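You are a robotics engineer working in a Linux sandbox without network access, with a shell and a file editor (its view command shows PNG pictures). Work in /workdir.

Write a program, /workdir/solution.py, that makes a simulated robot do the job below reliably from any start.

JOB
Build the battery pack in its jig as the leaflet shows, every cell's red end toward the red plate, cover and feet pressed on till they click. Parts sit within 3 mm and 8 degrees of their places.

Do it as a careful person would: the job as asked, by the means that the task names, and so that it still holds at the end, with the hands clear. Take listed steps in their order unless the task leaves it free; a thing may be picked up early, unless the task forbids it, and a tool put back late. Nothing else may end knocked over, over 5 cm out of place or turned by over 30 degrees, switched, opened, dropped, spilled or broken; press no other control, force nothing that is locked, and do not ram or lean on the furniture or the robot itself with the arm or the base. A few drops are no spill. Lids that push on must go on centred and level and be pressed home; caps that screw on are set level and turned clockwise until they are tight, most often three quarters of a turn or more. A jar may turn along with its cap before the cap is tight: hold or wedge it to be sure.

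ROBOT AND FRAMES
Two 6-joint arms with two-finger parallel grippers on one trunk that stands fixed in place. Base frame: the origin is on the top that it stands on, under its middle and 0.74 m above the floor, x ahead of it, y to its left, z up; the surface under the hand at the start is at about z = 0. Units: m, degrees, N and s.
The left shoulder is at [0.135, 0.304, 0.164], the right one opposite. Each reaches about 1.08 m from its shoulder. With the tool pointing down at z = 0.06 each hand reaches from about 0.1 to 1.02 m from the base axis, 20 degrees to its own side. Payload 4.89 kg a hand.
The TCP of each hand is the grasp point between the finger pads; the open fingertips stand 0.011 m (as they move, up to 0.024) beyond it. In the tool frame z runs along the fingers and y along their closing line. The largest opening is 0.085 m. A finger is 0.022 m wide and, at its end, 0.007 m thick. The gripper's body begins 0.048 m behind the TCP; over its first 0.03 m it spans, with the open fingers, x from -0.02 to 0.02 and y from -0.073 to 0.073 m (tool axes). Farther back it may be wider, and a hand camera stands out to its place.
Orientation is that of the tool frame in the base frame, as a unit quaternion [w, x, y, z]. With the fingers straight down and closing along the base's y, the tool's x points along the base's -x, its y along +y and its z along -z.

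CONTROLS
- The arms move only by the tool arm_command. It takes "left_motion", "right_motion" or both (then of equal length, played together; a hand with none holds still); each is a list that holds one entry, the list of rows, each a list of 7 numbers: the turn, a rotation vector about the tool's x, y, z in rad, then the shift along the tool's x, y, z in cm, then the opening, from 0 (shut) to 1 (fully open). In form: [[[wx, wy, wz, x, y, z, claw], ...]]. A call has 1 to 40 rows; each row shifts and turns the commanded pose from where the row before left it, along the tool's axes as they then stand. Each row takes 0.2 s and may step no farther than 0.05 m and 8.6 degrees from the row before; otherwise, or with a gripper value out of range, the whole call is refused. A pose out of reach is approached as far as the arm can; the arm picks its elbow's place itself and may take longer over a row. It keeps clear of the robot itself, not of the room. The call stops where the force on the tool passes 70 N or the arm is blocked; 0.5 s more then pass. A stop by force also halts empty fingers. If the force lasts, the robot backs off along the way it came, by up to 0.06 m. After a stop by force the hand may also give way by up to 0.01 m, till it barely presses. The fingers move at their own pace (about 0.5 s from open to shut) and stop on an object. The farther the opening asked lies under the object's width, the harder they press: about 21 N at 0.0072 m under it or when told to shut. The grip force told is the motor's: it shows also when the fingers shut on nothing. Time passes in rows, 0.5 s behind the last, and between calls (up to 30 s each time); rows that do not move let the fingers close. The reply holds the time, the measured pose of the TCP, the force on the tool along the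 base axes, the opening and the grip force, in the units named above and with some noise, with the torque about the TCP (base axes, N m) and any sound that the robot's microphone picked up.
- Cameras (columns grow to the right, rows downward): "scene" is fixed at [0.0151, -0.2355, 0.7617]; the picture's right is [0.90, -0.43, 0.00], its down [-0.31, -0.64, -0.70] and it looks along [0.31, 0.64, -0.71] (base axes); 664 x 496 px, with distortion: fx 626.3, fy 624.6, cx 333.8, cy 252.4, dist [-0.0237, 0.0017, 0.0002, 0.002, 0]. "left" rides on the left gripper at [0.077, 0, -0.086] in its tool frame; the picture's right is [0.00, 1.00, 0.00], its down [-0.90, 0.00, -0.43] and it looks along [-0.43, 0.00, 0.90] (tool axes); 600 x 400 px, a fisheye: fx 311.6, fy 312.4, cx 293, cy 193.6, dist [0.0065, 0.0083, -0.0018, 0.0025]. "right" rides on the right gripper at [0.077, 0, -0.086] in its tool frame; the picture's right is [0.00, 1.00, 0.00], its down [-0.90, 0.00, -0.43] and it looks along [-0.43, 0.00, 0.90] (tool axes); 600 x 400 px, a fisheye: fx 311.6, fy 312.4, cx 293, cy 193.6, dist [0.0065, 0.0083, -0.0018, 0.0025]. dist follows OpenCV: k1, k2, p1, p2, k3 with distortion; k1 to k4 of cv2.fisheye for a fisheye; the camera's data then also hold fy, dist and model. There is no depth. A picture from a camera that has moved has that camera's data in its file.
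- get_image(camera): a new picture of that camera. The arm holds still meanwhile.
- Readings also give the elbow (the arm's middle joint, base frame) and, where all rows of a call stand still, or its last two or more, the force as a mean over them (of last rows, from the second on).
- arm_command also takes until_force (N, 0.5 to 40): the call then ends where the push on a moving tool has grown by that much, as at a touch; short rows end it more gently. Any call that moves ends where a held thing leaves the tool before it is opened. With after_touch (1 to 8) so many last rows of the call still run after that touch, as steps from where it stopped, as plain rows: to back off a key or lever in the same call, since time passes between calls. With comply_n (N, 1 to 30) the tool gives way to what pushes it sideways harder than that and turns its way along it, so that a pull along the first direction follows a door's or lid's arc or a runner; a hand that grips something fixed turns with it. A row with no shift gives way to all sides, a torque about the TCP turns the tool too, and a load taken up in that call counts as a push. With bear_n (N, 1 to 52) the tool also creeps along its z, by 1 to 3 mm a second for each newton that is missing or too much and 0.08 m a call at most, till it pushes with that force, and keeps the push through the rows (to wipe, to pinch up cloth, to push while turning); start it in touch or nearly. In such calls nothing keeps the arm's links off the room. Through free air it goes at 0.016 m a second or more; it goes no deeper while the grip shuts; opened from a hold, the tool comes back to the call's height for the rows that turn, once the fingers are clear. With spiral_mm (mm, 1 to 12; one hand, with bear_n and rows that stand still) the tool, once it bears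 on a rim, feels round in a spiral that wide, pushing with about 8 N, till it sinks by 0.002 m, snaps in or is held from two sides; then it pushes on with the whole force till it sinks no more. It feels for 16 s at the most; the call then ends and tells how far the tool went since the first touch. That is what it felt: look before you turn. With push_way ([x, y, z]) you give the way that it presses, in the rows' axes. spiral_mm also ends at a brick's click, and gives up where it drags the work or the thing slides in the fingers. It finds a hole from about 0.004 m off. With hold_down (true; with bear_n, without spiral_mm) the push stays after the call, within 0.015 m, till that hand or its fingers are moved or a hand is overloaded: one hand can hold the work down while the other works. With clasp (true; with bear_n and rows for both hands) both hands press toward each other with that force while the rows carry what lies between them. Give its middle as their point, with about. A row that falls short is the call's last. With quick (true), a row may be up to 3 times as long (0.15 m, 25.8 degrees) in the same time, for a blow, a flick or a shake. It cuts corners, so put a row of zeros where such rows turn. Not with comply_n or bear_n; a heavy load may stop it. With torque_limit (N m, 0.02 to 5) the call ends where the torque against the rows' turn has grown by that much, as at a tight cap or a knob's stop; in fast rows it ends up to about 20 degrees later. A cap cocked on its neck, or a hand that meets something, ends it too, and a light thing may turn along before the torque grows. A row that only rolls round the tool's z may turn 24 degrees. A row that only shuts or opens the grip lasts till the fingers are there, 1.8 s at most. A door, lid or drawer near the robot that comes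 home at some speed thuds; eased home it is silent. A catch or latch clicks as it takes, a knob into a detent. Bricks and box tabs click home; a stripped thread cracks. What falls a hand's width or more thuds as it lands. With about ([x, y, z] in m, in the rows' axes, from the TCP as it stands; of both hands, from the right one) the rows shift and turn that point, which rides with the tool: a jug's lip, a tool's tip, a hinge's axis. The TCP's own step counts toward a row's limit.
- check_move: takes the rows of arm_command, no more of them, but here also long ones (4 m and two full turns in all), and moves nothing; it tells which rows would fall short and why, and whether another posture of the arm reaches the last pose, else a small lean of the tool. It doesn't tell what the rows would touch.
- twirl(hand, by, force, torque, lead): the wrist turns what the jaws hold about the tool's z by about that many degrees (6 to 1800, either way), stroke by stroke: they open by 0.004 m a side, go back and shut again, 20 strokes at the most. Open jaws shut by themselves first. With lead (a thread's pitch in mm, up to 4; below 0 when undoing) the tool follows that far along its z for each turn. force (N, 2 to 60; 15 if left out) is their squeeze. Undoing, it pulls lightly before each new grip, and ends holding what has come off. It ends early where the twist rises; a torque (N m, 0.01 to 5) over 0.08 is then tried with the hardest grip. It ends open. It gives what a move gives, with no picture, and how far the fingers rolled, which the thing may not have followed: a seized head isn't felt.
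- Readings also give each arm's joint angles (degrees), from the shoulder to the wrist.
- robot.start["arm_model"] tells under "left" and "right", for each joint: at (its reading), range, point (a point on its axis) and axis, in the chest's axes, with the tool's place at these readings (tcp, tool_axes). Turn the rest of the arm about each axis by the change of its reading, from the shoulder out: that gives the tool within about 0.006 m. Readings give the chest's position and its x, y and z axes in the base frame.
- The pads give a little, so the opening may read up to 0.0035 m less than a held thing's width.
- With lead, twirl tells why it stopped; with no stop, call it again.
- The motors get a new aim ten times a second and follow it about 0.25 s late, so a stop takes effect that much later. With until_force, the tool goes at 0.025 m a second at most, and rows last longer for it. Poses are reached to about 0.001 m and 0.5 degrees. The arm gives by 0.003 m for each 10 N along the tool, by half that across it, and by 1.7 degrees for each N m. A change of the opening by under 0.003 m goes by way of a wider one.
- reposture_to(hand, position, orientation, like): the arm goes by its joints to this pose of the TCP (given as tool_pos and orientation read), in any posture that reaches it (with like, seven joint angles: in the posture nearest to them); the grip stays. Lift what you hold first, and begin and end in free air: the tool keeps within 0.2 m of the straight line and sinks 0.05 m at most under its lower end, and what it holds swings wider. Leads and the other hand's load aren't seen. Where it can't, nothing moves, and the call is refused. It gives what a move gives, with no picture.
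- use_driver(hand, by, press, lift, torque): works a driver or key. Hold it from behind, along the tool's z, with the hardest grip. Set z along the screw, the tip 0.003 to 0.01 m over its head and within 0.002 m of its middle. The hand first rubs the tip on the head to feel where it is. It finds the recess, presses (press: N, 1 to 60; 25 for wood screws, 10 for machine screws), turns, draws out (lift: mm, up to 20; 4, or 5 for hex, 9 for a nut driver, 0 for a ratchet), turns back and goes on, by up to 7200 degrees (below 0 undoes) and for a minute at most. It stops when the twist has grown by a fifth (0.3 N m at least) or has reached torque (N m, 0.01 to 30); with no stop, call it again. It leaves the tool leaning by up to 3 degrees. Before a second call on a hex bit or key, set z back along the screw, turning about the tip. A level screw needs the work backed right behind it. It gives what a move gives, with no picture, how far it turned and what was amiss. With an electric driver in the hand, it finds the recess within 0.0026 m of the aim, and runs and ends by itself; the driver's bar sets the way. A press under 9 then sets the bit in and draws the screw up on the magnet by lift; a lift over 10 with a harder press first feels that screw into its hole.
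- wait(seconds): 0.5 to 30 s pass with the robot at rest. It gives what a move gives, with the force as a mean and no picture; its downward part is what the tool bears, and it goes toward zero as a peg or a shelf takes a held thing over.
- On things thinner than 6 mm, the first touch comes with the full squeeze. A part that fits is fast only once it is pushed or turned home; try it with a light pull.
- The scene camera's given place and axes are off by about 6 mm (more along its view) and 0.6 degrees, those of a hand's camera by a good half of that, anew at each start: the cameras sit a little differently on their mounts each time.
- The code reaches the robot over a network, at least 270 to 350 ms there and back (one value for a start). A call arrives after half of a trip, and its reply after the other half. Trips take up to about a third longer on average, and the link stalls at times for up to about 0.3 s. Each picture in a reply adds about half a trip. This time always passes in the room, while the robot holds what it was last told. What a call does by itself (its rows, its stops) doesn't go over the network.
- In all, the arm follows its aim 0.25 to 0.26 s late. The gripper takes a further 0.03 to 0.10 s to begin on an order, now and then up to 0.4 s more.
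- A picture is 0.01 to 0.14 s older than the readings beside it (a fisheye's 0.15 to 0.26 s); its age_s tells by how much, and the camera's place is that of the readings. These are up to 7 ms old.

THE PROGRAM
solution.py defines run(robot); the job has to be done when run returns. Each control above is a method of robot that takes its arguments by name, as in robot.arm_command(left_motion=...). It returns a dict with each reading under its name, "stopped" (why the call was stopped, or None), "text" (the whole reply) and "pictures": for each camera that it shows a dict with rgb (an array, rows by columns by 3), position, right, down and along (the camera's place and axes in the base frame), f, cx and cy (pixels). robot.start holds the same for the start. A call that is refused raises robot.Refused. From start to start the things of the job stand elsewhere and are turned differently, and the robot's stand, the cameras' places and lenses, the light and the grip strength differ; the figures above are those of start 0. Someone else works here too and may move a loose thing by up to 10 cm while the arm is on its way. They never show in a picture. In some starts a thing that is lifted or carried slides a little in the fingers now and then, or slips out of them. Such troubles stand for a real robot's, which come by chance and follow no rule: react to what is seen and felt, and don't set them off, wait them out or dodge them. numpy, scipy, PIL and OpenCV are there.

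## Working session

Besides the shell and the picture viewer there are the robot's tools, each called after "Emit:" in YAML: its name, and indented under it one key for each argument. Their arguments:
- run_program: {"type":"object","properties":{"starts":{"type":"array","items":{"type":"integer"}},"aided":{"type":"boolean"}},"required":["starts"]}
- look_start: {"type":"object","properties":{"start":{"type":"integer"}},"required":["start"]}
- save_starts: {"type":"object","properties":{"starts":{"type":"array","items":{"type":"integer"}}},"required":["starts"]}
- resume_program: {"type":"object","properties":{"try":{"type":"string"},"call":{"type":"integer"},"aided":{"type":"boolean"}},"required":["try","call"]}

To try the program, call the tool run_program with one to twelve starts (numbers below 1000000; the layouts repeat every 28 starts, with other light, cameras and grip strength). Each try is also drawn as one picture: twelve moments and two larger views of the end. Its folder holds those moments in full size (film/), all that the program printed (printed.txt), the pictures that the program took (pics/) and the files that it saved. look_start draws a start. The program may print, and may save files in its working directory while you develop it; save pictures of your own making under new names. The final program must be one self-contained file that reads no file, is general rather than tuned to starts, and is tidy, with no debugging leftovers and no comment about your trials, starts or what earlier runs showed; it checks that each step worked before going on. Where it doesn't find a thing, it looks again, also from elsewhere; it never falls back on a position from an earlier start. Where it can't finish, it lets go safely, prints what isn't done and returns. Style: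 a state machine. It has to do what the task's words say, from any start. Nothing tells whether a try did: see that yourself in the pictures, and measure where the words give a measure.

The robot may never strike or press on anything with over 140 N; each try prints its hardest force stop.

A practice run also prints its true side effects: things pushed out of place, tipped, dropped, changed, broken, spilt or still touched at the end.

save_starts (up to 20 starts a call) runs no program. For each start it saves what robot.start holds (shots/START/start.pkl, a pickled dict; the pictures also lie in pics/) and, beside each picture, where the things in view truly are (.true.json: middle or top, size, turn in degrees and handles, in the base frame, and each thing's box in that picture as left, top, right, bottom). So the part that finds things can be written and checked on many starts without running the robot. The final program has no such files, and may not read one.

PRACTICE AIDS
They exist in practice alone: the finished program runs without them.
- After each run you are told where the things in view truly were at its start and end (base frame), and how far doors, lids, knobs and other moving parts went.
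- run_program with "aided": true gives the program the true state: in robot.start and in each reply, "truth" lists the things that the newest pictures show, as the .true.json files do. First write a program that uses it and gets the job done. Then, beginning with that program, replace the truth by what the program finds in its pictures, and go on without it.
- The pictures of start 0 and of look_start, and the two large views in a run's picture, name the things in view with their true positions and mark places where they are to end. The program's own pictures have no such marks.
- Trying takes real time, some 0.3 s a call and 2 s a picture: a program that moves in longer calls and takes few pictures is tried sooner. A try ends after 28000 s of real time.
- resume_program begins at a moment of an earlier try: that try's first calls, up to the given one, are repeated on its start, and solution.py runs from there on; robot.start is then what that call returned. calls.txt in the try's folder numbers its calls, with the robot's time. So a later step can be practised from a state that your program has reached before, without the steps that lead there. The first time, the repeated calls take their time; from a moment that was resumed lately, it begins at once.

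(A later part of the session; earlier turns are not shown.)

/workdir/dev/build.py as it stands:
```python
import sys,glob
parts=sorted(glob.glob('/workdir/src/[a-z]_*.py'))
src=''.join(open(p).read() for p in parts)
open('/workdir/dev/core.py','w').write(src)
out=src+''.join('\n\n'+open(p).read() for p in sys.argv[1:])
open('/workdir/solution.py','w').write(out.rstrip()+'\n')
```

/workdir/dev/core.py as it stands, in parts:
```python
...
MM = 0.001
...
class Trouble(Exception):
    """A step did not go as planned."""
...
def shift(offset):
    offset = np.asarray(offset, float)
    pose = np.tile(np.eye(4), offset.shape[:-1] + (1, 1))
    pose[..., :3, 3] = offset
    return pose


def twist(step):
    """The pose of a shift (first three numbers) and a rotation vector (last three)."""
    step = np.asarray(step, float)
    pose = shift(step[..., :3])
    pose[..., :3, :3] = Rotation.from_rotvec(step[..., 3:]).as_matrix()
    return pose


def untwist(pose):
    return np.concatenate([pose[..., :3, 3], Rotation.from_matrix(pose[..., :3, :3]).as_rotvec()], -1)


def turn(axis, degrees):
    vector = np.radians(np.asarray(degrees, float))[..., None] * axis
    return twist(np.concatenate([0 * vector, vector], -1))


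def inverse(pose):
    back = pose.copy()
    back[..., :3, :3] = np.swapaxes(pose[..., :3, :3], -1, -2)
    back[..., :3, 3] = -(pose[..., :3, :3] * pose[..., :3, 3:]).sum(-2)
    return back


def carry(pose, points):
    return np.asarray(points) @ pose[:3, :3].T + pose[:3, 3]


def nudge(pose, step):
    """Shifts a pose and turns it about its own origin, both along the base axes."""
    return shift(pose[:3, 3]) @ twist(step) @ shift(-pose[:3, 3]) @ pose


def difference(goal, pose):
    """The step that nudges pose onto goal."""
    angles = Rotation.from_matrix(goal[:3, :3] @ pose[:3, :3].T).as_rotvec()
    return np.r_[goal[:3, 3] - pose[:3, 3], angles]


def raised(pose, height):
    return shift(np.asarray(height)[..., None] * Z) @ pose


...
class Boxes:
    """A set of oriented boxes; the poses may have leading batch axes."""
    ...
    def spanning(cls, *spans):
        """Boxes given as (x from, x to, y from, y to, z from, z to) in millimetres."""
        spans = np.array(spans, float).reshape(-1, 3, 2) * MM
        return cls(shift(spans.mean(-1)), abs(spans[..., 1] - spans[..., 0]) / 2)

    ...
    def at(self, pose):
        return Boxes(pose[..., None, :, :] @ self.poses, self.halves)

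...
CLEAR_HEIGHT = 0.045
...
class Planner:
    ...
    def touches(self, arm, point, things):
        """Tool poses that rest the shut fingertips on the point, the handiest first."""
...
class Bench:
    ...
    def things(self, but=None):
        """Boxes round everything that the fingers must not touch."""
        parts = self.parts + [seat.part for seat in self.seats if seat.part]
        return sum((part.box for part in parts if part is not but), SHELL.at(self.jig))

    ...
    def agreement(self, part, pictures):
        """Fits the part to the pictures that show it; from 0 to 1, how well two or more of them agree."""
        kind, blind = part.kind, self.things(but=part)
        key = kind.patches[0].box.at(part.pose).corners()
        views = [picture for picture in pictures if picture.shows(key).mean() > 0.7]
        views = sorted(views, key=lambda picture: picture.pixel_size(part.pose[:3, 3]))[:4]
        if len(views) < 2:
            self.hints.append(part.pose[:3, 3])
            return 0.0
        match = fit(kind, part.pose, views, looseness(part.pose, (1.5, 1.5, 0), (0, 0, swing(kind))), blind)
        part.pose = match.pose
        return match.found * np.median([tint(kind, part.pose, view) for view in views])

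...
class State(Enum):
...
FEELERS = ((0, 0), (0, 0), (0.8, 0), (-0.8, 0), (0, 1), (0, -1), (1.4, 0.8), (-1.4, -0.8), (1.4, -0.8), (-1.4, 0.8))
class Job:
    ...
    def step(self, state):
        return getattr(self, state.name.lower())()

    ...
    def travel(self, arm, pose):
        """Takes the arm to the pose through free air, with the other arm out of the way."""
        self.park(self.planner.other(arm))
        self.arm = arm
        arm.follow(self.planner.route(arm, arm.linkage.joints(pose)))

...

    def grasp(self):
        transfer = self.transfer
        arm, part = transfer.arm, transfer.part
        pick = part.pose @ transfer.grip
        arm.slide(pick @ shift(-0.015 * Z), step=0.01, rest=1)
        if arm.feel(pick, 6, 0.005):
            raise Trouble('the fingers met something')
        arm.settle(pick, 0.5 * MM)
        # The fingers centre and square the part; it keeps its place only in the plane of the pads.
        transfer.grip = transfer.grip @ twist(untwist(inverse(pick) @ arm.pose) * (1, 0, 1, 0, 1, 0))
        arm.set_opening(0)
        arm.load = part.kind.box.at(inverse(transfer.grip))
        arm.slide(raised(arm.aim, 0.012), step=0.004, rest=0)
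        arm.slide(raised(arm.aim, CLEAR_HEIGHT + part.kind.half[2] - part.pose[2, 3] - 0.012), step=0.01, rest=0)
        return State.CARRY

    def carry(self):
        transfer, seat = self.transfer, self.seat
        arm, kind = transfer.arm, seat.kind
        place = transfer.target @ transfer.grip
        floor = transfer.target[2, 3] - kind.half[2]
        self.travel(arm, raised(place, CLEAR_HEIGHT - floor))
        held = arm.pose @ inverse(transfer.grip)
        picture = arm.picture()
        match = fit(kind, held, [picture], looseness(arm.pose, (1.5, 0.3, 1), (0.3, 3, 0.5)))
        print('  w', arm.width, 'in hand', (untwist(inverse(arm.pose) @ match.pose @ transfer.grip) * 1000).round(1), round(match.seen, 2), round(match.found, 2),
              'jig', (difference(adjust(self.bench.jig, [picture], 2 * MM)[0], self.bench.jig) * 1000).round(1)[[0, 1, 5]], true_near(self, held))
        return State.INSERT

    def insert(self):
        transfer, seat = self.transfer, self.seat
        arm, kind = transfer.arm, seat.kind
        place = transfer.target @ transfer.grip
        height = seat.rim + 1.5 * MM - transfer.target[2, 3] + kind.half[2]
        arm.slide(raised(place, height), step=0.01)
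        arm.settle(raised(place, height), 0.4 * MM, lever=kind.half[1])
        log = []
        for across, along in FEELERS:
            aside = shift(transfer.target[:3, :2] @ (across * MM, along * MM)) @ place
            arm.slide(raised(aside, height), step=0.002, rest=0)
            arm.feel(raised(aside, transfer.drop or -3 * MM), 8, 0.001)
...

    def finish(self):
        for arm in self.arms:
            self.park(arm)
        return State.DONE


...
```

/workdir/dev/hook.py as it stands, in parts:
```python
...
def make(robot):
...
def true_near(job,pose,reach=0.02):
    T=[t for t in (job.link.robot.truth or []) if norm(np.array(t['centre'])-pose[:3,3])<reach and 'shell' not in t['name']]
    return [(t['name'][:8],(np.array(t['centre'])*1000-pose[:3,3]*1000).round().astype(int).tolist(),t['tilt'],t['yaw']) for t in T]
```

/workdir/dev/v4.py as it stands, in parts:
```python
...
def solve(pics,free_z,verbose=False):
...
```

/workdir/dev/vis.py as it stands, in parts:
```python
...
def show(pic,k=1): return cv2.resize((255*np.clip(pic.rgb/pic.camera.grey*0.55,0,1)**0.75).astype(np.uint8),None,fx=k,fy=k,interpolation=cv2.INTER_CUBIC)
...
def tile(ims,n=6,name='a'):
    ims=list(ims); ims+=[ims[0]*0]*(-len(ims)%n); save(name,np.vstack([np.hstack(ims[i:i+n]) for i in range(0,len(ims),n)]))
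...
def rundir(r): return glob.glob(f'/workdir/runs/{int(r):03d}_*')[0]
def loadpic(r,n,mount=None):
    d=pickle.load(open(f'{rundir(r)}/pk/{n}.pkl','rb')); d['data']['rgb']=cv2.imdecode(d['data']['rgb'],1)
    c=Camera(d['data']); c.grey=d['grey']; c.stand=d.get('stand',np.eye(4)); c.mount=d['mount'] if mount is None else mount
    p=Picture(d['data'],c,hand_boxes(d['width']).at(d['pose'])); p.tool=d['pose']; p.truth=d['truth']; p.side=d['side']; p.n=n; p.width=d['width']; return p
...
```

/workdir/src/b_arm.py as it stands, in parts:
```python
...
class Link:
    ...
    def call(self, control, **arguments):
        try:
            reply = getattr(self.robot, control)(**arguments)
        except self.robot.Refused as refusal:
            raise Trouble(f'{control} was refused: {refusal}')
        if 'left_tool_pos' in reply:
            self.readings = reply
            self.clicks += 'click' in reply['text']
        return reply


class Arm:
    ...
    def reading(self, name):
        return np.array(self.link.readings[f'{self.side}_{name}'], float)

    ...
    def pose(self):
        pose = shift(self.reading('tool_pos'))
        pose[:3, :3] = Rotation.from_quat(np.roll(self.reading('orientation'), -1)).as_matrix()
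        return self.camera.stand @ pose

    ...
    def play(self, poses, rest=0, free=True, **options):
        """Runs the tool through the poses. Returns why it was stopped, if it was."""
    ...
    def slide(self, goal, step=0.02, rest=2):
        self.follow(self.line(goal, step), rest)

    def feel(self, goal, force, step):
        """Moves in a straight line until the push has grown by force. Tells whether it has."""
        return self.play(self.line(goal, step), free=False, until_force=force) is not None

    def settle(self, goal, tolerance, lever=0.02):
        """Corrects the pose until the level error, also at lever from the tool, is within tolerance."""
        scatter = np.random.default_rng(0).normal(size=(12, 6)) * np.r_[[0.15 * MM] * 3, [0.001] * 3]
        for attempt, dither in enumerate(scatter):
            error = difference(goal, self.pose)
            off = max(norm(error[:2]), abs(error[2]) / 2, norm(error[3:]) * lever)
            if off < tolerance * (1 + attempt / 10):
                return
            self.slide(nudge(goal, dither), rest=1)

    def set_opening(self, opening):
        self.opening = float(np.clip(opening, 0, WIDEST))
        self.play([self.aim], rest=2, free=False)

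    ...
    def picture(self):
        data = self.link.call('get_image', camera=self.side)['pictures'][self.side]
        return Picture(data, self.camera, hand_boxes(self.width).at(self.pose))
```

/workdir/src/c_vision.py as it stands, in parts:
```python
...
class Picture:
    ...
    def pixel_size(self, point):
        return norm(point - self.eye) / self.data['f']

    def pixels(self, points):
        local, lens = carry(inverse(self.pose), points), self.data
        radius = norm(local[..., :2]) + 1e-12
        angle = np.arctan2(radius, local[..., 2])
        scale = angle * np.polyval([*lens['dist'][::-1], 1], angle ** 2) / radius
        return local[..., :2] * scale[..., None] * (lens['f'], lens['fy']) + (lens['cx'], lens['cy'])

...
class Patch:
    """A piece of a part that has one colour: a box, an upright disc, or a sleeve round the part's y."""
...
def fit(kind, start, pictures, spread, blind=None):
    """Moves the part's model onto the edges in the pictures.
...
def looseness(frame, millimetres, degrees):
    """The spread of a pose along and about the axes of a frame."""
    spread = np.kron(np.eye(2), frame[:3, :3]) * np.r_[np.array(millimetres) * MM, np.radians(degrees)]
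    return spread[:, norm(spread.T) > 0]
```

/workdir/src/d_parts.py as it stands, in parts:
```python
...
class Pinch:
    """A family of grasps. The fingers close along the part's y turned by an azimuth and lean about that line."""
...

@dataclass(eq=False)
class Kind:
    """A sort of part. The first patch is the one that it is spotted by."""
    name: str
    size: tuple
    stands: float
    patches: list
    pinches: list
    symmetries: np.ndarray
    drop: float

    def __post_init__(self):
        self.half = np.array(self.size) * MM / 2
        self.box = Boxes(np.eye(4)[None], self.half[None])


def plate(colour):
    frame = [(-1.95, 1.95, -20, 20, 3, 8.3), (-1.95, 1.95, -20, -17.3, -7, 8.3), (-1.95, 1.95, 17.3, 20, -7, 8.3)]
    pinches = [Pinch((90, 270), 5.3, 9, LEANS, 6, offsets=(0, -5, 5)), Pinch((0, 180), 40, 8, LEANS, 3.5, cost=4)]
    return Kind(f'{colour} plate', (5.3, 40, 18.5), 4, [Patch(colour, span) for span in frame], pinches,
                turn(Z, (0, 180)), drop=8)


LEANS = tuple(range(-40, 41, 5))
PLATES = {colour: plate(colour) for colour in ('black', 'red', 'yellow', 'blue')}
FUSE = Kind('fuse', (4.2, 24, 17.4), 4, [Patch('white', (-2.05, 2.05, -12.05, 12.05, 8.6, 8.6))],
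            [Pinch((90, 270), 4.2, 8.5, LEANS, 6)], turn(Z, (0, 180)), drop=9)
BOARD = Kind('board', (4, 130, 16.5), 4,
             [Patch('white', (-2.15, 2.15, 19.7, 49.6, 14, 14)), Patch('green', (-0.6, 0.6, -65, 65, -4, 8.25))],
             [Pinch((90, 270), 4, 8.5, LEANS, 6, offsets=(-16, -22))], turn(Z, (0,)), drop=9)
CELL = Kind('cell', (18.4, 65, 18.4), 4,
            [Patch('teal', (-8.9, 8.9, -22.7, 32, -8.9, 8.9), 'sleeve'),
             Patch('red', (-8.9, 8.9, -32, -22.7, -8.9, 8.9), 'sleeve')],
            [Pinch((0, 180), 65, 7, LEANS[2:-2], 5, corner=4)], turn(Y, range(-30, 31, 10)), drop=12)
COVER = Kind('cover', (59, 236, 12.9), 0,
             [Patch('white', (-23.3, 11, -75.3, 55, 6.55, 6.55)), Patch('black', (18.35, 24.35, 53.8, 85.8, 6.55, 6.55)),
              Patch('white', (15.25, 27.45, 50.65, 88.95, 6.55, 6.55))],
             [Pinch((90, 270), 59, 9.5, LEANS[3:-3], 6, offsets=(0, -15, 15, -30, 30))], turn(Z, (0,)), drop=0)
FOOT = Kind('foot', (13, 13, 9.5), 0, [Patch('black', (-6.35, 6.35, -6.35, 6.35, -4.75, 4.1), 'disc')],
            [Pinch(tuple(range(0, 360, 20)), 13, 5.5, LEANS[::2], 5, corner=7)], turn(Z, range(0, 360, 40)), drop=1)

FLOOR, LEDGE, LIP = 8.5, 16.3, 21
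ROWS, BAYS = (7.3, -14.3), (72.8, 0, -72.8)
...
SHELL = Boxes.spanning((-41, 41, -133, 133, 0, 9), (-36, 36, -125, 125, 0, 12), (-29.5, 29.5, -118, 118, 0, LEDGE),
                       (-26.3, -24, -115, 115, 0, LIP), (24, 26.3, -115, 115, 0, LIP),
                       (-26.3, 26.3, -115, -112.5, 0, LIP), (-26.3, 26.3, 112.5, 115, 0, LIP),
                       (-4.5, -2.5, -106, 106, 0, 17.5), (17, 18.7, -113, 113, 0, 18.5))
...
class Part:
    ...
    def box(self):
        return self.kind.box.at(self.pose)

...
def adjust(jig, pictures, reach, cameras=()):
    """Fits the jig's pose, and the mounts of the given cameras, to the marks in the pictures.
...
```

```bash
cd /workdir; sed "s/np.float64//g" runs/013_start2/printed.txt | cut -c1-210 | sed -n '1,58p'; sed -n '/INSERT cover/,$p' runs/013_start2/log.txt | cut -c1-220
```

```text
calibrated left 5 41 0.09 [ 1.5  2.4 -5.9  4.9  4.4 -0. ] [239.6 220.1   0.    0.    0.    0.9]
calibrated right 5 44 0.09 [ 0.2 -2.1 -5.8 -7.9 -3.2 -1.3] [240.4 220.1   0.    0.    0.   -0.5]
cell [0.83 0.82 0.8  0.79 0.78 0.76 0.67 0.66 0.63 0.6  0.6  0.6 ]
cover [0.8  0.41]
red plate [0.87 0.87 0.26]
yellow plate [0.86 0.86]
blue plate [0.87]
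board [0.69 0.58]
fuse [0.18 0.15 0.14 0.13 0.1  0.08 0.  ]
black plate [0.58 0.09 0.04 0.   0.  ]
foot [0.85 0.81]
fuse [0.18 0.17 0.15 0.14 0.13 0.1  0.08]
fuse [0.94 0.18 0.17 0.15 0.14 0.13 0.1 ]
black plate right hover [  0.1  -0.3 -17.4] 1.0 0.69 [('black co', [0, 0, 0], 0, -11.0), ('contact ', [0, 0, -8], 0, -101.0)]
  w 0.005 in hand [ -0.1   0.4  -0.3   0.8 -12.3   6. ] 0.36 0.46 jig [-0.2 -0.1 -0.7] [('black co', [1, 1, 0], 1, -90.0)]
  insert 4.0 [[0.1, 0.2, 4.2]]
  press [-0.1  1.2 -0.3]
  seated [ 0.2  4.1  0.2 -2.4  0.4 -9.5] 0.79 0.39 [('black co', [1, -1, 0], 8, -90.0)]
red plate right hover [ 0.6 -0.2 -7.7] 1.0 0.85 [('red cont', [0, 0, 0], 0, -11.0)]
  w 0.0053 in hand [  1.    0.   -0.3  -0.5 -10.3   0.5] 0.38 0.69 jig [ 0.3 -0.1 -1.9] [('red cont', [0, 1, 0], 2, -90.0)]
  insert 4.0 [[-1.0, -0.5, 4.8]]
  press [-0.5  0.5 -0.3]
  seated [-0.6 -0.3  0.1 -5.8  2.2 -6. ] 0.86 0.92 [('red cont', [-1, 0, 0], 0, -90.0)]
yellow plate right hover [  0.4   0.  -10.5] 1.0 0.82 [('yellow c', [1, -1, 0], 0, -11.0)]
  w 0.0054 in hand [  1.2  -0.1  -0.4  -0.6 -15.3  -0.5] 0.39 0.7 jig [-0.3 -0.2 -3.2] [('yellow c', [0, 1, 0], 1, -90.0)]
  insert 0.5 [[0.6, -0.2, 1.5]]
  press [ 0.1  0.8 -0.5]
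  seated [  0.5  -1.2   0.9  86.9 -11.7   3.3] 0.87 0.9 [('yellow c', [1, -1, 0], 7, -90.0)]
blue plate right hover [ 0.6 -0.4 -4.9] 1.0 0.86 [('blue con', [1, 0, 0], 0, -11.0)]
  w 0.0052 in hand [  1.6   0.   -0.3  -0.6 -15.3   1.3] 0.4 0.79 jig [ 0.1  0.1 -0.3] [('blue con', [0, 0, 0], 2, -90.0)]
  insert 0.5 [[0.3, 0.2, 0.6]]
  press [ 0.7  0.9 -0.4]
  seated [  0.1  -1.    0.7 104.2  -7.6  -0.4] 0.85 0.88 [('blue con', [1, 0, 0], 8, -90.0)]
board right hover [0.2 0.  7.3] 1.0 0.77 [('green pr', [0, 0, 4], 0, -94.0)]
  w 0.0041 in hand [  1.6  -0.3   0.3  -0.8 -20.9  -3.5] 0.22 0.88 jig [ 0.5  0.  -0.6] [('green pr', [1, -1, 3], 1, -90.0)]
  insert 5.5 [[-0.0, 0.0, 5.9]]
  press [ 0.1 -0.1 -0.2]
  seated [-0.1  0.5  0.3  6.1 -9.2 -6.5] 0.76 0.9 [('blue con', [-25, 1, 4], 10, -89.0), ('green pr', [1, 0, 3], 0, -90.0)]
fuse right hover [ 0.7 -0.4 -7.6] 1.0 0.98 [('white th', [0, 0, 0], 0, -101.0)]
  w 0.0042 in hand [-0. -0.  0.  0. -0. -0.] 0 0 jig [ 0.5 -0.1  2.4] [('white th', [1, 0, 0], 0, -90.0)]
  insert 4.5 [[-0.6, -0.4, 5.4]]
  press [ 1.2 -0.4  0.2]
  seated [ 0.1  0.3  0.4  8.8  1.1 -7.4] 1.0 0.99 [('yellow c', [-25, 32, 1], 8, -90.0), ('white th', [0, 1, 1], 0, -90.0)]
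back cell 1 right hover [ 0.3 -0.1  1.9] 1.0 0.96 [('teal lit', [0, 0, 0], 0, 176.0)]
  w 0.0648 in hand [ 1.3 -0.5 -0.  -0.1 -0.  -2.4] 0.76 0.96 jig [-0.2 -0.2 -0.2] [('teal lit', [1, 0, -1], 0, -90.0)]
  insert 8.0 [[0.9, -0.2, 8.0]]
  press [1.3 0.  4.3]
  seated [ -0.1   0.7  -0.1 -20.   -0.4  15.2] 0.7 0.94 [('black co', [-11, 36, 0], 0, -90.0), ('blue con', [-10, -37, 0], 0, -90.0), ('green pr', [15, -39, 2], 0, -90.0), ('teal lit', [0, 0, 0], 7, -90.0)]
back cell 2 right hover [ 0.3 -0.2 -2. ] 1.0 0.96 [('teal lit', [0, 0, 0], 0, 176.0)]
  w 0.0649 in hand [ 0.8 -0.5  0.8 -0.3 -0.1 -1.2] 0.77 0.95 jig [-0.2 -0.1 -1.4] [('teal lit', [0, 0, -1], 1, -90.0)]
  insert 8.0 [[0.1, 0.9, 8.8]]
  press [0.3 0.7 3.6]
  seated [-1.   0.7  2.3 42.1 -0.8 29.8] 0.89 0.84 [('blue con', [-11, 37, 0], 7, -90.0), ('yellow c', [-10, -37, 0], 8, -90.0), ('green pr', [15, 35, 2], 0, -90.0), ('teal lit', [0, 0, 3], 10, -90.0)]
back cell 3 right hover [ 0.7  0.1 -2.5] 1.0 0.95 [('teal lit', [1, 0, 0], 0, -4.0)]
  w 0.0647 in hand [-0.1  0.7  0.7  1.1 -0.1 -0.8] 0.76 0.93 jig [-0.3 -0.2 -2. ] [('teal lit', [1, 0, 0], 0, -90.0)]
  insert 8.0 [[-0.7, 0.4, 7.4]]
  press [ 0.4 -0.2  3.4]
  seated [  0.1   1.6   1.7  42.1   0.4 -32.3] 0.83 0.97 [('yellow c', [-10, 37, 0], 1, -90.0), ('red cont', [-11, -36, 0], 0, -90.0), ('white th', [14, 5, 0], 0, -90.0), ('teal lit', [0, 1, 3], 6, -90.0)]
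== 354 INSERT cover
355 arm_command {'right_motion': 4} t 689.7 pos [0.2406, 0.2206, 0.0564] F [-1.1, -0.4, -1.0] [-0.1, 0.14, -0.42] T [-0.01, 0.02, -0.03] w 0.0584 42.4 None []
356 arm_command {'right_motion': 2} t 691.0 pos [0.2406, 0.2205, 0.0564] F [0.8, 0.4, -1.3] None T [0.0, 0.03, -0.02] w 0.0584 41.7 None []
357 arm_command {'right_motion': 2} t 692.2 pos [0.2396, 0.2202, 0.0552] F [0.3, 0.5, -0.3] None T [-0.02, 0.01, -0.01] w 0.0584 41.8 None []
358 arm_command {'right_motion': 2} t 693.5 pos [0.2397, 0.2202, 0.0553] F [0.3, 0.5, -1.5] None T [0.02, 0.05, -0.02] w 0.0584 42.7 None []
359 arm_command {'right_motion': 2} t 694.8 pos [0.2397, 0.2202, 0.0553] F [-0.2, -0.5, -0.9] None T [0.03, 0.0, -0.02] w 0.0584 42.4 None []
360 arm_command {'right_motion': 2} t 696.1 pos [0.2391, 0.2187, 0.0557] F [-0.2, 0.4, -1.1] None T [-0.01, -0.01, -0.02] w 0.0584 42.9 None []
361 arm_command {'right_motion': 2} t 697.3 pos [0.2391, 0.2188, 0.0558] F [-0.4, -0.2, 0.7] None T [-0.06, 0.03, -0.01] w 0.0584 43.2 None []
362 arm_command {'right_motion': 2} t 698.6 pos [0.2394, 0.2199, 0.0569] F [-0.2, -0.4, 0.2] None T [0.02, -0.01, 0.02] w 0.0584 42.7 None []
363 arm_command {'right_motion': 2} t 699.9 pos [0.2411, 0.2207, 0.0556] F [0.0, 0.1, -0.5] None T [0.01, -0.01, -0.01] w 0.0584 42.4 None []
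364 arm_command {'right_motion': 2} t 701.2 pos [0.2412, 0.2196, 0.0554] F [0.3, 0.0, -1.4] None T [0.0, 0.03, 0.01] w 0.0584 42.6 None []
365 arm_command {'right_motion': 2} t 702.4 pos [0.2398, 0.2205, 0.0563] F [0.5, 0.4, -0.4] None T [0.0, 0.0, -0.02] w 0.0584 42.6 None []
366 arm_command {'right_motion': 2} t 703.7 pos [0.2403, 0.2196, 0.0558] F [0.0, -0.7, -1.0] None T [0.0, -0.01, -0.02] w 0.0584 42.6 None []
367 arm_command {'right_motion': 1} t 704.8 pos [0.2403, 0.2196, 0.0558] F [-0.4, 0.4, -0.7] None T [0.0, -0.01, -0.01] w 0.0584 43.0 None []
368 arm_command {'right_motion': 21, 'until_force': 8} t 708.7 pos [0.2401, 0.2202, 0.0443] F [0.0, 0.7, 0.9] None T [-0.04, 0.02, -0.01] w 0.0584 42.9 stopped in row 15 (right hand): the force on the tool changed by as 
369 arm_command {'right_motion': 1} t 709.7 pos [0.2407, 0.2192, 0.0466] F [-0.7, 0.5, -1.0] None T [0.01, -0.02, 0.01] w 0.0584 42.4 None []
370 arm_command {'right_motion': 11, 'until_force': 8} t 711.8 pos [0.2414, 0.2197, 0.0444] F [-0.9, 0.3, 0.9] None T [0.05, 0.02, -0.03] w 0.0584 42.5 stopped in row 6 (right hand): the force on the tool changed by as m
371 arm_command {'right_motion': 1} t 712.9 pos [0.2404, 0.2191, 0.0466] F [-0.3, 1.2, 0.0] None T [0.06, -0.03, -0.01] w 0.0584 42.7 None []
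372 arm_command {'right_motion': 11, 'until_force': 8} t 715.6 pos [0.242, 0.2199, 0.0433] F [-0.5, 0.4, -0.8] None T [0.03, 0.01, -0.01] w 0.0584 42.7 stopped in row 9 (right hand): the force on the tool changed by as m
373 arm_command {'right_motion': 2} t 716.9 pos [0.2385, 0.2199, 0.0444] F [-0.9, 0.4, 0.2] None T [-0.02, -0.01, -0.02] w 0.0584 42.5 None []
374 arm_command {'right_motion': 10, 'until_force': 8} t 720.0 pos [0.2391, 0.2212, 0.041] F [1.8, 1.0, 0.0] None T [0.04, -0.05, 0.02] w 0.0584 43.0 stopped in row 10 (right hand): the force on the tool changed by as mu
375 arm_command {'right_motion': 2} t 721.3 pos [0.2406, 0.2202, 0.0426] F [-1.0, -0.2, 0.0] None T [0.06, -0.02, 0.01] w 0.0584 42.5 None []
376 arm_command {'right_motion': 7, 'until_force': 8} t 723.7 pos [0.2396, 0.221, 0.0386] F [-0.3, 3.2, 0.1] None T [0.12, -0.1, -0.02] w 0.0584 42.7 stopped in row 7 (right hand): the force on the tool changed by as muc
377 arm_command {'right_motion': 3} t 725.2 pos [0.2392, 0.2198, 0.0384] F [0.5, 0.1, 0.9] [-0.09, 0.47, -0.35] T [0.0, 0.02, 0.04] w 0.063 0.1 None []
378 arm_command {'right_motion': 5} t 727.0 pos [0.2399, 0.2199, 0.0675] F [-0.9, -0.3, 0.3] None T [-0.01, -0.03, -0.01] w 0.063 0.0 None []
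== 378 PRESS cover
379 get_image {'camera': 'right'} 
```

```bash
cd /workdir; cat > dev/x.py <<'E'
RESUME='/workdir/runs/013_start2/snap/378_PRESS.pkl'
def other(r): return [l for l in r['text'].split('\n') if not l.startswith(('left','right','time','chest'))],[k for k in r if not k.startswith(('left','right','chest'))]
def push(job,arm,top,forces):
    touch=job.planner.touches(arm,top,SHELL.at(job.bench.jig))[0]; arm.opening=0
    job.travel(arm,raised(touch,0.025)); arm.slide(raised(touch,0.01),step=0.006,rest=0)
    for f in forces:
        s=arm.feel(raised(touch,-0.016),f,0.001); r=job.link.readings
        print(' push',f,s,(difference(arm.pose,touch)[:3]*1000).round(1),arm.reading('contact_force'),other(r)[0],r['stopped'] and r['stopped'][25:])
    arm.opening=0.03; arm.slide(raised(arm.aim,0.035),step=0.007); arm.picture()
    print([(t['name'],t['centre'],t['tilt'],t['foot_top_z']) for t in job.link.robot.truth if 'pack' in t['name'] and t['centre'][0]<0.3])
def run(robot):
    job,state=make(robot); arm=job.arms[1]; J=job.bench.jig
    push(job,arm,carry(J,(0,0,0.0292)),(5,10,20,30,40))
    t=job.transfer; job.bench.parts.remove(t.part); t.part.pose=J@job.seat.pose; job.seat.part=t.part
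    for i in range(2):
        state=State.PLAN
        while state is not State.PRESS: state=job.step(state)
        seat=job.seat
        push(job,job.arm,carry(J@seat.pose,seat.kind.half[2]*Z),(5,10,20,30,40))
        t=job.transfer; job.bench.parts.remove(t.part); t.part.pose=J@job.seat.pose; job.seat.part=t.part
    print(other(job.link.readings))
E
python3 dev/build.py dev/hook.py dev/x.py
```

```text
(no output)
```

Emit:
resume_program:
  try: "runs/013_start2"
  call: 378
  aided: true

```text
start 2: the program ran to its end; ended at 858 s after 66 calls; force stops 0; side effects: none; picture: runs/014_start2/film.png
truly, at the start (base frame, m): black contact plate middle [0.32, 0.421, 0.013], turned -11.0 degrees; blue contact plate middle [0.241, 0.436, 0.013], turned -11.0 degrees; yellow contact plate middle [0.359, 0.414, 0.013], turned -11.0 degrees; red contact plate middle [0.281, 0.428, 0.013], turned -11.0 degrees; green protection board middle [0.4, 0.165, 0.016], turned -94.0 degrees; white thermal fuse middle [0.398, 0.406, 0.013], turned -101.0 degrees; teal lithium cell middle [0.347, 0.266, 0.013], turned -4.0 degrees; teal lithium cell middle [0.345, 0.227, 0.013], turned -4.0 degrees; teal lithium cell middle [0.342, 0.188, 0.013], turned 176.0 degrees; teal lithium cell middle [0.34, 0.149, 0.013], turned -4.0 degrees; teal lithium cell middle [0.337, 0.11, 0.013], turned 176.0 degrees; teal lithium cell middle [0.335, 0.071, 0.013], turned -4.0 degrees; pack cover middle [0.472, 0.22, 0.009], turned -90.0 degrees; pack foot middle [0.416, 0.343, 0.006], turned -93.0 degrees; pack foot middle [0.467, 0.38, 0.006], turned -65.0 degrees; slim netbook battery middle [0.467, -0.055, 0.006], turned -90.0 degrees
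truly, at the end (base frame, m): black contact plate middle [0.237, 0.33, 0.018], turned -90.0 degrees; blue contact plate middle [0.237, 0.257, 0.018], turned -90.0 degrees; yellow contact plate middle [0.237, 0.184, 0.018], turned -90.0 degrees; red contact plate middle [0.237, 0.111, 0.018], turned -90.0 degrees; green protection board middle [0.262, 0.255, 0.02], turned -90.0 degrees; white thermal fuse middle [0.262, 0.153, 0.018], turned -90.0 degrees; teal lithium cell middle [0.247, 0.148, 0.018], turned -90.0 degrees; teal lithium cell middle [0.225, 0.294, 0.018], turned -90.0 degrees; teal lithium cell middle [0.248, 0.22, 0.018], turned -90.0 degrees; teal lithium cell middle [0.226, 0.221, 0.018], turned -90.0 degrees; teal lithium cell middle [0.248, 0.294, 0.018], turned -90.0 degrees; teal lithium cell middle [0.226, 0.148, 0.018], turned -90.0 degrees; pack cover middle [0.24, 0.22, 0.025], turned -90.0 degrees; pack foot middle [0.232, 0.318, 0.036], turned -68.0 degrees; pack foot middle [0.232, 0.122, 0.036], turned -101.0 degrees; lower pack shell middle [0.24, 0.22, 0.014], turned -90.0 degrees
 now lies on the row's line, as far along as the tool got
[('pack cover', [0.24, 0.22, 0.025], 0, [0.016, 0.033]), ('pack foot', [0.232, 0.318, 0.036], 0, [0.03, 0.041]), ('lower pack shell', [0.24, 0.22, 0.014], 0, [0.006, 0.021])]
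foot 2 right hover [ 0.2  0.2 -0.1] 1.0 0.99 [('pack foo', [0, -1, 1], 0, -65.0)]
  w 0.0131 in hand [-0.8  0.  -0.4 -0.  -0.5 -0. ] 0.4 0.5 jig [0. 0. 0.] [('pack foo', [0, 0, 2], 5, -100.0)]
  insert 0.0 [[0.0, 0.1, 0.1]]
 push 5 True [0.2 0.2 2.3] [ 0.   0.4 -0.3] ['heard: snap', "stopped in row 11 (right hand): the force on the tool changed by as much as was asked; the commanded pose now lies on the row's line, as far along as the tool got"] hand): the force on the tool changed by as much as was asked; the commanded pose now lies on the row's line, as far along as the tool got
 push 10 True [0.2 0.2 2.3] [0.9 0.2 1.3] ["stopped in row 5 (right hand): the force on the tool changed by as much as was asked; the commanded pose now lies on the row's line, as far along as the tool got"] and): the force on the tool changed by as much as was asked; the commanded pose now lies on the row's line, as far along as the tool got
 push 20 True [0.2 0.2 2.2] [ 0.2 -0.7  2.8] ["stopped in row 9 (right hand): the force on the tool changed by as much as was asked; the commanded pose now lies on the row's line, as far along as the tool got"] and): the force on the tool changed by as much as was asked; the commanded pose now lies on the row's line, as far along as the tool got
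 push 30 True [0.2 0.1 2.2] [-0.3 -1.9  2.1] ["stopped in row 14 (right hand): the force on the tool changed by as much as was asked; the commanded pose now lies on the row's line, as far along as the tool got"] hand): the force on the tool changed by as much as was asked; the commanded pose now lies on the row's line, as far along as the tool got
 push 40 True [1.1 0.7 2.3] [-0.8 -1.1  4.5] ["stopped in row 16 (right hand): the force on the tool changed by as much as was asked; the commanded pose now lies on the row's line, as far along as the tool got"] hand): the force on the tool changed by as much as was asked; the commanded pose now lies on the row's line, as far along as the tool got
[('pack cover', [0.24, 0.22, 0.025], 0, [0.016, 0.033]), ('pack foot', [0.232, 0.318, 0.036], 0, [0.03, 0.041]), ('pack foot', [0.232, 0.122, 0.036], 0, [0.03, 0.041]), ('lower pack shell', [0.24, 0.22, 0.014], 0, [0.006, 0.021])]
([], ['stopped', 'text', 'time', 'truth', 'pictures'])
```

```bash
cd /workdir; sed -e 's/"stopped in row.*//' runs/014_start2/printed.txt | cut -c1-250 | head -22; grep -h -i "heard" runs/*/log.txt | sed -e 's/pos.*w 0/w 0/' -e 's/stopped in row.*\[/[/' | cut -c1-170; grep -c . runs/014_start2/calls.txt; grep -il "heard" runs/*/calls.txt
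```

```text
 push 5 True [ 0.1 -0.9  0.8] [-0.7  0.1  0.3] [
 push 10 True [ 0.1 -0.4  0.7] [ 0.5 -0.7  1.5] [
 push 20 True [ 0.3 -0.7  0.7] [ 0.1 -1.1  2.3] [
 push 30 True [-0.  -1.6  0.7] [0.7 0.2 4.8] [
 push 40 True [ 0.2 -1.3  0.6] [ 0.3 -1.   5.3] [
[('pack cover', [0.24, 0.22, 0.025], 0, [0.016, 0.033]), ('lower pack shell', [0.24, 0.22, 0.014], 0, [0.006, 0.021])]
foot 1 right hover [0.1 0.2 1.3] 1.0 0.99 [('pack foo', [0, 0, 1], 0, -93.0)]
  w 0.0127 in hand [ 0.3 -0.1  0.1  0.   1.3  0. ] 0.4 0.67 jig [0. 0. 0.] [('pack foo', [1, 0, 0], 0, -68.0)]
  insert 0.0 [[-0.2, 0.3, 1.1]]
 push 5 True [-0.4  0.   2.3] [-0.1 -0.6  0.8] [
 push 10 True [-0.2 -0.4  2.2] [-1.6 -0.2  1.2] [
 push 20 True [-0.2 -0.7  2.3] [-0.8 -0.3  3. ] [
 push 30 True [-0.3 -0.3  2.3] [ 0.  -0.6  2.3] [
 push 40 True [-0.2 -0.8  2.3] [ 0.4 -0.2  3.8] [
[('pack cover', [0.24, 0.22, 0.025], 0, [0.016, 0.033]), ('pack foot', [0.232, 0.318, 0.036], 0, [0.03, 0.041]), ('lower pack shell', [0.24, 0.22, 0.014], 0, [0.006, 0.021])]
foot 2 right hover [ 0.2  0.2 -0.1] 1.0 0.99 [('pack foo', [0, -1, 1], 0, -65.0)]
  w 0.0131 in hand [-0.8  0.  -0.4 -0.  -0.5 -0. ] 0.4 0.5 jig [0. 0. 0.] [('pack foo', [0, 0, 2], 5, -100.0)]
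  insert 0.0 [[0.0, 0.1, 0.1]]
 push 5 True [0.2 0.2 2.3] [ 0.   0.4 -0.3] ['heard: snap', 
 push 10 True [0.2 0.2 2.3] [0.9 0.2 1.3] [
 push 20 True [0.2 0.2 2.2] [ 0.2 -0.7  2.8] [
 push 30 True [0.2 0.1 2.2] [-0.3 -1.9  2.1] [
376 arm_command {'right_motion': 7, 'until_force': 8} t 723.7 w 0.0584 42.7 ['heard: snap', "stopped in row 7 (right hand): the force on the tool changed by as much as wa
405 arm_command {'right_motion': 8, 'until_force': 8} t 778.7 w 0.0127 42.4 ['heard: snap', "stopped in row 8 (right hand): the force on the tool changed by as much as wa
438 arm_command {'right_motion': 26, 'until_force': 5} t 843.1 w 0.0 30.3 ['heard: snap', "stopped in row 11 (right hand): the force on the tool changed by as much as was
444
```

```bash
cd /workdir; cat >> dev/vis.py <<'E'
def zoom(p,pt,r=0.028,size=300,txt=''):
    c=p.pixels(np.array(pt)); k=size/2/(r/p.pixel_size(np.array(pt)))
    M=np.array([[k,0,size/2-k*c[0]],[0,k,size/2-k*c[1]]]); im=cv2.warpAffine(show(p),M,(size,size),flags=cv2.INTER_CUBIC); cv2.putText(im,txt,(2,14),0,0.45,(255,255,0)); return im
def marks(r,state):
    return [(int(l.split()[1]),' '.join(l.split()[3:])) for l in open(rundir(r)+'/log.txt') if l.startswith('==') and l.split()[2]==state]
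E
python3 - <<'E'
import sys; sys.path.insert(0,'dev')
from vis import *
ims=[]
for r in (13,14):
  for n,name in marks(r,'INSERT'):
    if name in('black plate','red plate','board','fuse','foot 1','foot 2'):
        p=loadpic(r,n); ims.append(zoom(p,carry(p.tool,(0,0,0.025)),0.035,300,name))
tile(ims,6)
E
```

```text
(no output)
```

View /workdir/view/a.png

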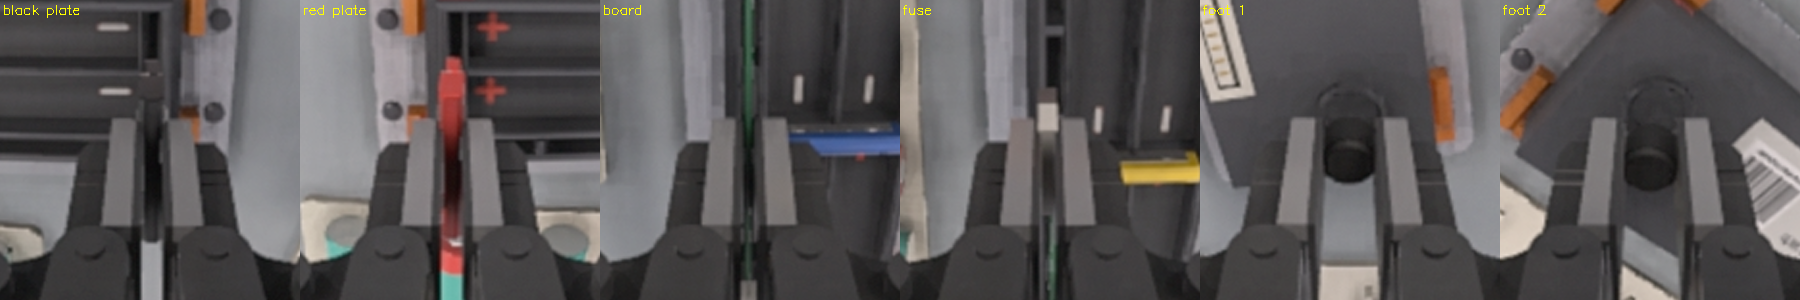

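```bash
cd /workdir; cat > dev/sub.py <<'E'
import glob
def sub(k,a,b):
    p=glob.glob(f'/workdir/src/{k}_*.py')[0] if len(k)==1 else k
    s=open(p).read(); assert s.count(a)>=1,(p,a); open(p,'w').write(s.replace(a,b))
def between(k,a,b,new):
    """replace from the start of a up to (not including) b"""
    p=glob.glob(f'/workdir/src/{k}_*.py')[0]
    s=open(p).read(); i=s.index(a); j=s.index(b,i+1) if b else len(s); open(p,'w').write(s[:i]+new+s[j:])
E
python3 - <<'E'
import sys; sys.path.insert(0,'dev')
from sub import *
sub('b',"self.clicks += 'click' in reply['text']","self.clicks += any(sound in reply['text'].partition('heard:')[2] for sound in ('snap', 'click'))")
between('b',"    def settle(","    def set_opening",'''    def settle(self, goal, frame, slack):
        """Corrects the pose until its error lies within the slack along and about the frame's axes."""
        scatter = np.random.default_rng(0).normal(size=(14, 6)) * np.r_[[0.15 * MM] * 3, [0.001] * 3]
        for attempt, dither in enumerate(scatter):
            error = np.linalg.solve(looseness(frame, slack[:3], slack[3:]), difference(goal, self.pose))
            if abs(error).max() < 1 + attempt / 12:
                return
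            self.slide(nudge(goal, dither), rest=1)

''')
between('d',"@dataclass(eq=False)\nclass Kind","FLOOR, LEDGE",'''@dataclass(eq=False)
class Kind:
    """A sort of part. The first patch is the one that it is spotted by.

    It stands so high over the bench as delivered, and may be let go from so high over its seat (drop).
    slack is the error that its seat forgives, in millimetres along and degrees about its axes.
    """
    name: str
    size: tuple
    patches: list
    pinches: list
    symmetries: np.ndarray
    stands: float
    drop: float
    slack: tuple
    knobs: tuple = ()

    def __post_init__(self):
        self.half = np.array(self.size) * MM / 2
        self.box = Boxes.spanning(np.outer(self.size, (-0.5, 0.5)).ravel(), *self.knobs)


def plate(colour):
    frame = [(-1.95, 1.95, -20, 20, 3, 8.3), (-1.95, 1.95, -20, -17.3, -7, 8.3), (-1.95, 1.95, 17.3, 20, -7, 8.3)]
    return Kind(f'{colour} plate', (5.3, 40, 18.5), [Patch(colour, span) for span in frame],
                [Pinch((90, 270), 5.3, 9, LEANS, 6, offsets=(0, -5, 5)), Pinch((0, 180), 40, 8, LEANS, 3.5, cost=4)],
                turn(Z, (0, 180)), stands=4, drop=8, slack=(0.5, 0.5, 1, 1, 1, 0.7))


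LEANS = tuple(range(-40, 41, 5))
PLATES = {colour: plate(colour) for colour in ('black', 'red', 'yellow', 'blue')}
FUSE = Kind('fuse', (4.2, 24, 17.6), [Patch('white', (-2.05, 2.05, -12.05, 12.05, 8.5, 8.5))],
            [Pinch((90, 270), 4.2, 8.5, LEANS, 6)], turn(Z, (0, 180)), stands=4, drop=9, slack=(0.5, 0.6, 1, 1, 1, 1))
BOARD = Kind('board', (4, 130, 16.5),
             [Patch('white', (-2.15, 2.15, 19.7, 49.6, 14, 14)), Patch('green', (-0.6, 0.6, -65, 65, -4, 8.25))],
             [Pinch((90, 270), 4, 8.5, LEANS, 6, offsets=(-16, -22))], turn(Z, (0,)),
             stands=4, drop=9, slack=(0.5, 0.5, 1, 0.6, 1, 0.3), knobs=((-2.2, 2.2, 19.7, 49.6, 8, 15),))
CELL = Kind('cell', (18.4, 65, 18.4),
            [Patch('teal', (-8.9, 8.9, -22.1, 32.6, -8.9, 8.9), 'sleeve'),
             Patch('red', (-8.9, 8.9, -31.4, -22.1, -8.9, 8.9), 'sleeve')],
            [Pinch((0, 180), 65, 7, LEANS[2:-2], 5, corner=4)], turn(Y, range(-30, 31, 10)),
            stands=4, drop=12, slack=(0.8, 0.25, 1, 1, 2, 0.7))
COVER = Kind('cover', (59, 236, 13.6),
             [Patch('white', (-23.3, 11, -75.3, 55, 6.2, 6.2)), Patch('black', (18.35, 24.35, 53.8, 85.8, 6.2, 6.2)),
              Patch('white', (15.25, 27.45, 50.65, 88.95, 6.2, 6.2))],
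             [Pinch((90, 270), 59, 10, LEANS[3:-3], 6, offsets=(0, -15, 15, -30, 30))], turn(Z, (0,)),
             stands=0, drop=0, slack=(0.5, 0.5, 1, 0.5, 1, 0.25))
FOOT = Kind('foot', (13, 13, 11), [Patch('black', (-6.35, 6.35, -6.35, 6.35, -5.5, 3.6), 'disc')],
            [Pinch(tuple(range(0, 360, 20)), 13, 6.5, LEANS[::2], 5, corner=7)], turn(Z, range(0, 360, 40)),
            stands=0, drop=1, slack=(0.5, 0.5, 1, 2, 2, 5))

''')
between('g',"    def grasp(self):","    def finish",'''    def grasp(self):
        transfer = self.transfer
        arm, part = transfer.arm, transfer.part
        pick = part.pose @ transfer.grip
        arm.slide(pick @ shift(-0.015 * Z), step=0.01, rest=1)
        if arm.feel(pick, 6, 0.005):
            raise Trouble('the fingers met something')
        arm.settle(pick, pick, (1, 0.5, 1, 1, 1, 1))
        # The fingers centre and square the part; it keeps its place only in the plane of the pads.
        transfer.grip = transfer.grip @ twist(untwist(inverse(pick) @ arm.pose) * (1, 0, 1, 0, 1, 0))
        arm.set_opening(0)
        self.confirm_hold()
        arm.load = part.kind.box.at(inverse(transfer.grip))
        arm.slide(raised(arm.aim, 0.012), step=0.004, rest=0)
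        arm.slide(raised(arm.aim, CLEAR_HEIGHT + part.kind.half[2] - part.pose[2, 3] - 0.012), step=0.01, rest=0)
        self.confirm_hold()
        return State.CARRY

    def confirm_hold(self):
        if not -3.5 * MM < self.arm.width - self.transfer.pinch.width * MM < 1.5 * MM:
            raise Trouble('the part is not between the fingers')

    def carry(self):
        transfer, seat = self.transfer, self.seat
        arm, kind = transfer.arm, seat.kind
        place = transfer.target @ transfer.grip
        floor = transfer.target[2, 3] - kind.half[2]
        self.travel(arm, raised(place, CLEAR_HEIGHT - floor))
        self.confirm_hold()
        held = arm.pose @ inverse(transfer.grip)
        picture = arm.picture()
        match = fit(kind, held, [picture], looseness(arm.pose, (1.5, 0.3, 1), (0.3, 3, 0.5)))
        jig, marks, miss = adjust(self.bench.jig, [picture], 2 * MM)
        off = difference(jig @ seat.pose, transfer.target)[:3] * (marks >= 3)
        transfer.target = shift(off * 0.7) @ transfer.target
        print('  w', arm.width, 'in hand', (untwist(inverse(arm.pose) @ match.pose @ transfer.grip) * 1000).round(1), round(match.seen, 2), round(match.found, 2),
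              'jig', marks, (off[:2] * 1000).round(1), true_near(self, held))
        return State.INSERT

    def insert(self):
        transfer, seat = self.transfer, self.seat
        arm, kind = transfer.arm, seat.kind
        place = transfer.target @ transfer.grip
        height = seat.rim + 1.5 * MM - transfer.target[2, 3] + kind.half[2]
        arm.slide(raised(place, height), step=0.01)
        arm.settle(raised(place, height), transfer.target, np.maximum(kind.slack, (0.5, 0.5, 0, 0, 0, 0)))
        log = []
        for across, along in FEELERS:
            aside = shift(transfer.target[:3, :2] @ (across * MM, along * MM)) @ place
            arm.slide(raised(aside, height), step=0.002, rest=0)
            arm.feel(raised(aside, transfer.drop or -3 * MM), 8, 0.001)
            self.confirm_hold()
            left = difference(arm.pose, place)[2]
            log.append((difference(arm.pose, place)[:3] * 1000).round(1).tolist())
            if left < transfer.drop + 1.5 * MM:
                break
            height = left + 1.5 * MM
        if kind is CELL:
            arm.settle(raised(place, transfer.drop), transfer.target, kind.slack)
        print('  insert', round(transfer.drop * 1000, 1), log, (difference(arm.pose, place)[:3] * 1000).round(1), 'clicks', self.link.clicks)
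        arm.set_opening((transfer.pinch.width + 4) * MM)
        arm.load = None
        arm.slide(raised(arm.aim, 0.035), step=0.007)
        return State.CHECK if kind in PLATES.values() else State.PRESS

    def press(self):
        transfer, seat = self.transfer, self.seat
        arm, kind = transfer.arm, seat.kind
        top = carry(self.bench.jig @ seat.pose, kind.half[2] * Z)
        touch = self.planner.touches(arm, top, self.bench.things(but=transfer.part))[0]
        arm.opening = 0
        self.travel(arm, raised(touch, 0.025))
        arm.slide(raised(touch, 0.014), step=0.006, rest=0)
        log = []
        for rub in (-1.5, 1.5, -3, 3):
            arm.feel(raised(touch, -0.012), 20 if kind in (COVER, FOOT) else 6, 0.002)
            log.append(round(difference(arm.pose, touch)[2] * 1000, 1))
            if difference(arm.pose, touch)[2] < 1.5 * MM:
                break
            arm.play([shift(transfer.target[:3, 1] * rub * MM * i / 3) @ raised(arm.aim, -1.5 * MM) for i in range(4)], free=False)
            arm.slide(raised(touch, difference(arm.pose, touch)[2] + 3 * MM), step=0.003, rest=0)
        print('  press', np.array(log), 'clicks', self.link.clicks)
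        arm.slide(raised(arm.aim, 0.01), step=0.005, rest=0)
        arm.opening = 0.03
        arm.slide(raised(arm.aim, 0.025), step=0.007)
        return State.CHECK

    def check(self):
        transfer, seat = self.transfer, self.seat
        arm, kind = transfer.arm, seat.kind
        match = fit(kind, transfer.target, [arm.picture()], looseness(transfer.target, (1, 1, 1), (2, 2, 2)), self.bench.things(but=transfer.part))
        print('  seated', (difference(match.pose, transfer.target) * 1000).round(1), round(match.seen, 2), round(match.found, 2), true_near(self, transfer.target, 0.008),
              [(t['name'][:3], t['tilt']) for t in self.link.robot.truth or [] if 'plate' in t['name'] and t['tilt']])
        self.bench.parts.remove(transfer.part)
        transfer.part.pose = self.bench.jig @ seat.pose
        seat.part = transfer.part
        return State.PLAN

''')
sub('g',"        part.pose = match.pose\n        return State.GRASP","        if match.found < 0.4:\n            raise Trouble('the part is not where it was seen')\n        part.pose = match.pose\n        return State.GRASP")
E
cat >> dev/hook.py <<'E'
import builtins, traceback
_out=open('out.txt','w')
def print(*a,**k):
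    if 'file' in k: return builtins.print(*a,**k)
    builtins.print(*a,**k,file=_out,flush=True)
E
cat > dev/x.py <<'E'
def run(robot):
    job,state=make(robot)
    try: job.run(state); builtins.print('done')
    except Exception as e:
        builtins.print('TROUBLE',job.seat.name,job.link.robot.n,repr(e)); print(traceback.format_exc()[-600:])
        job.arm.picture(); print(job.link.robot.truth)
E
python3 dev/build.py dev/hook.py dev/x.py
```

```text
(no output)
```

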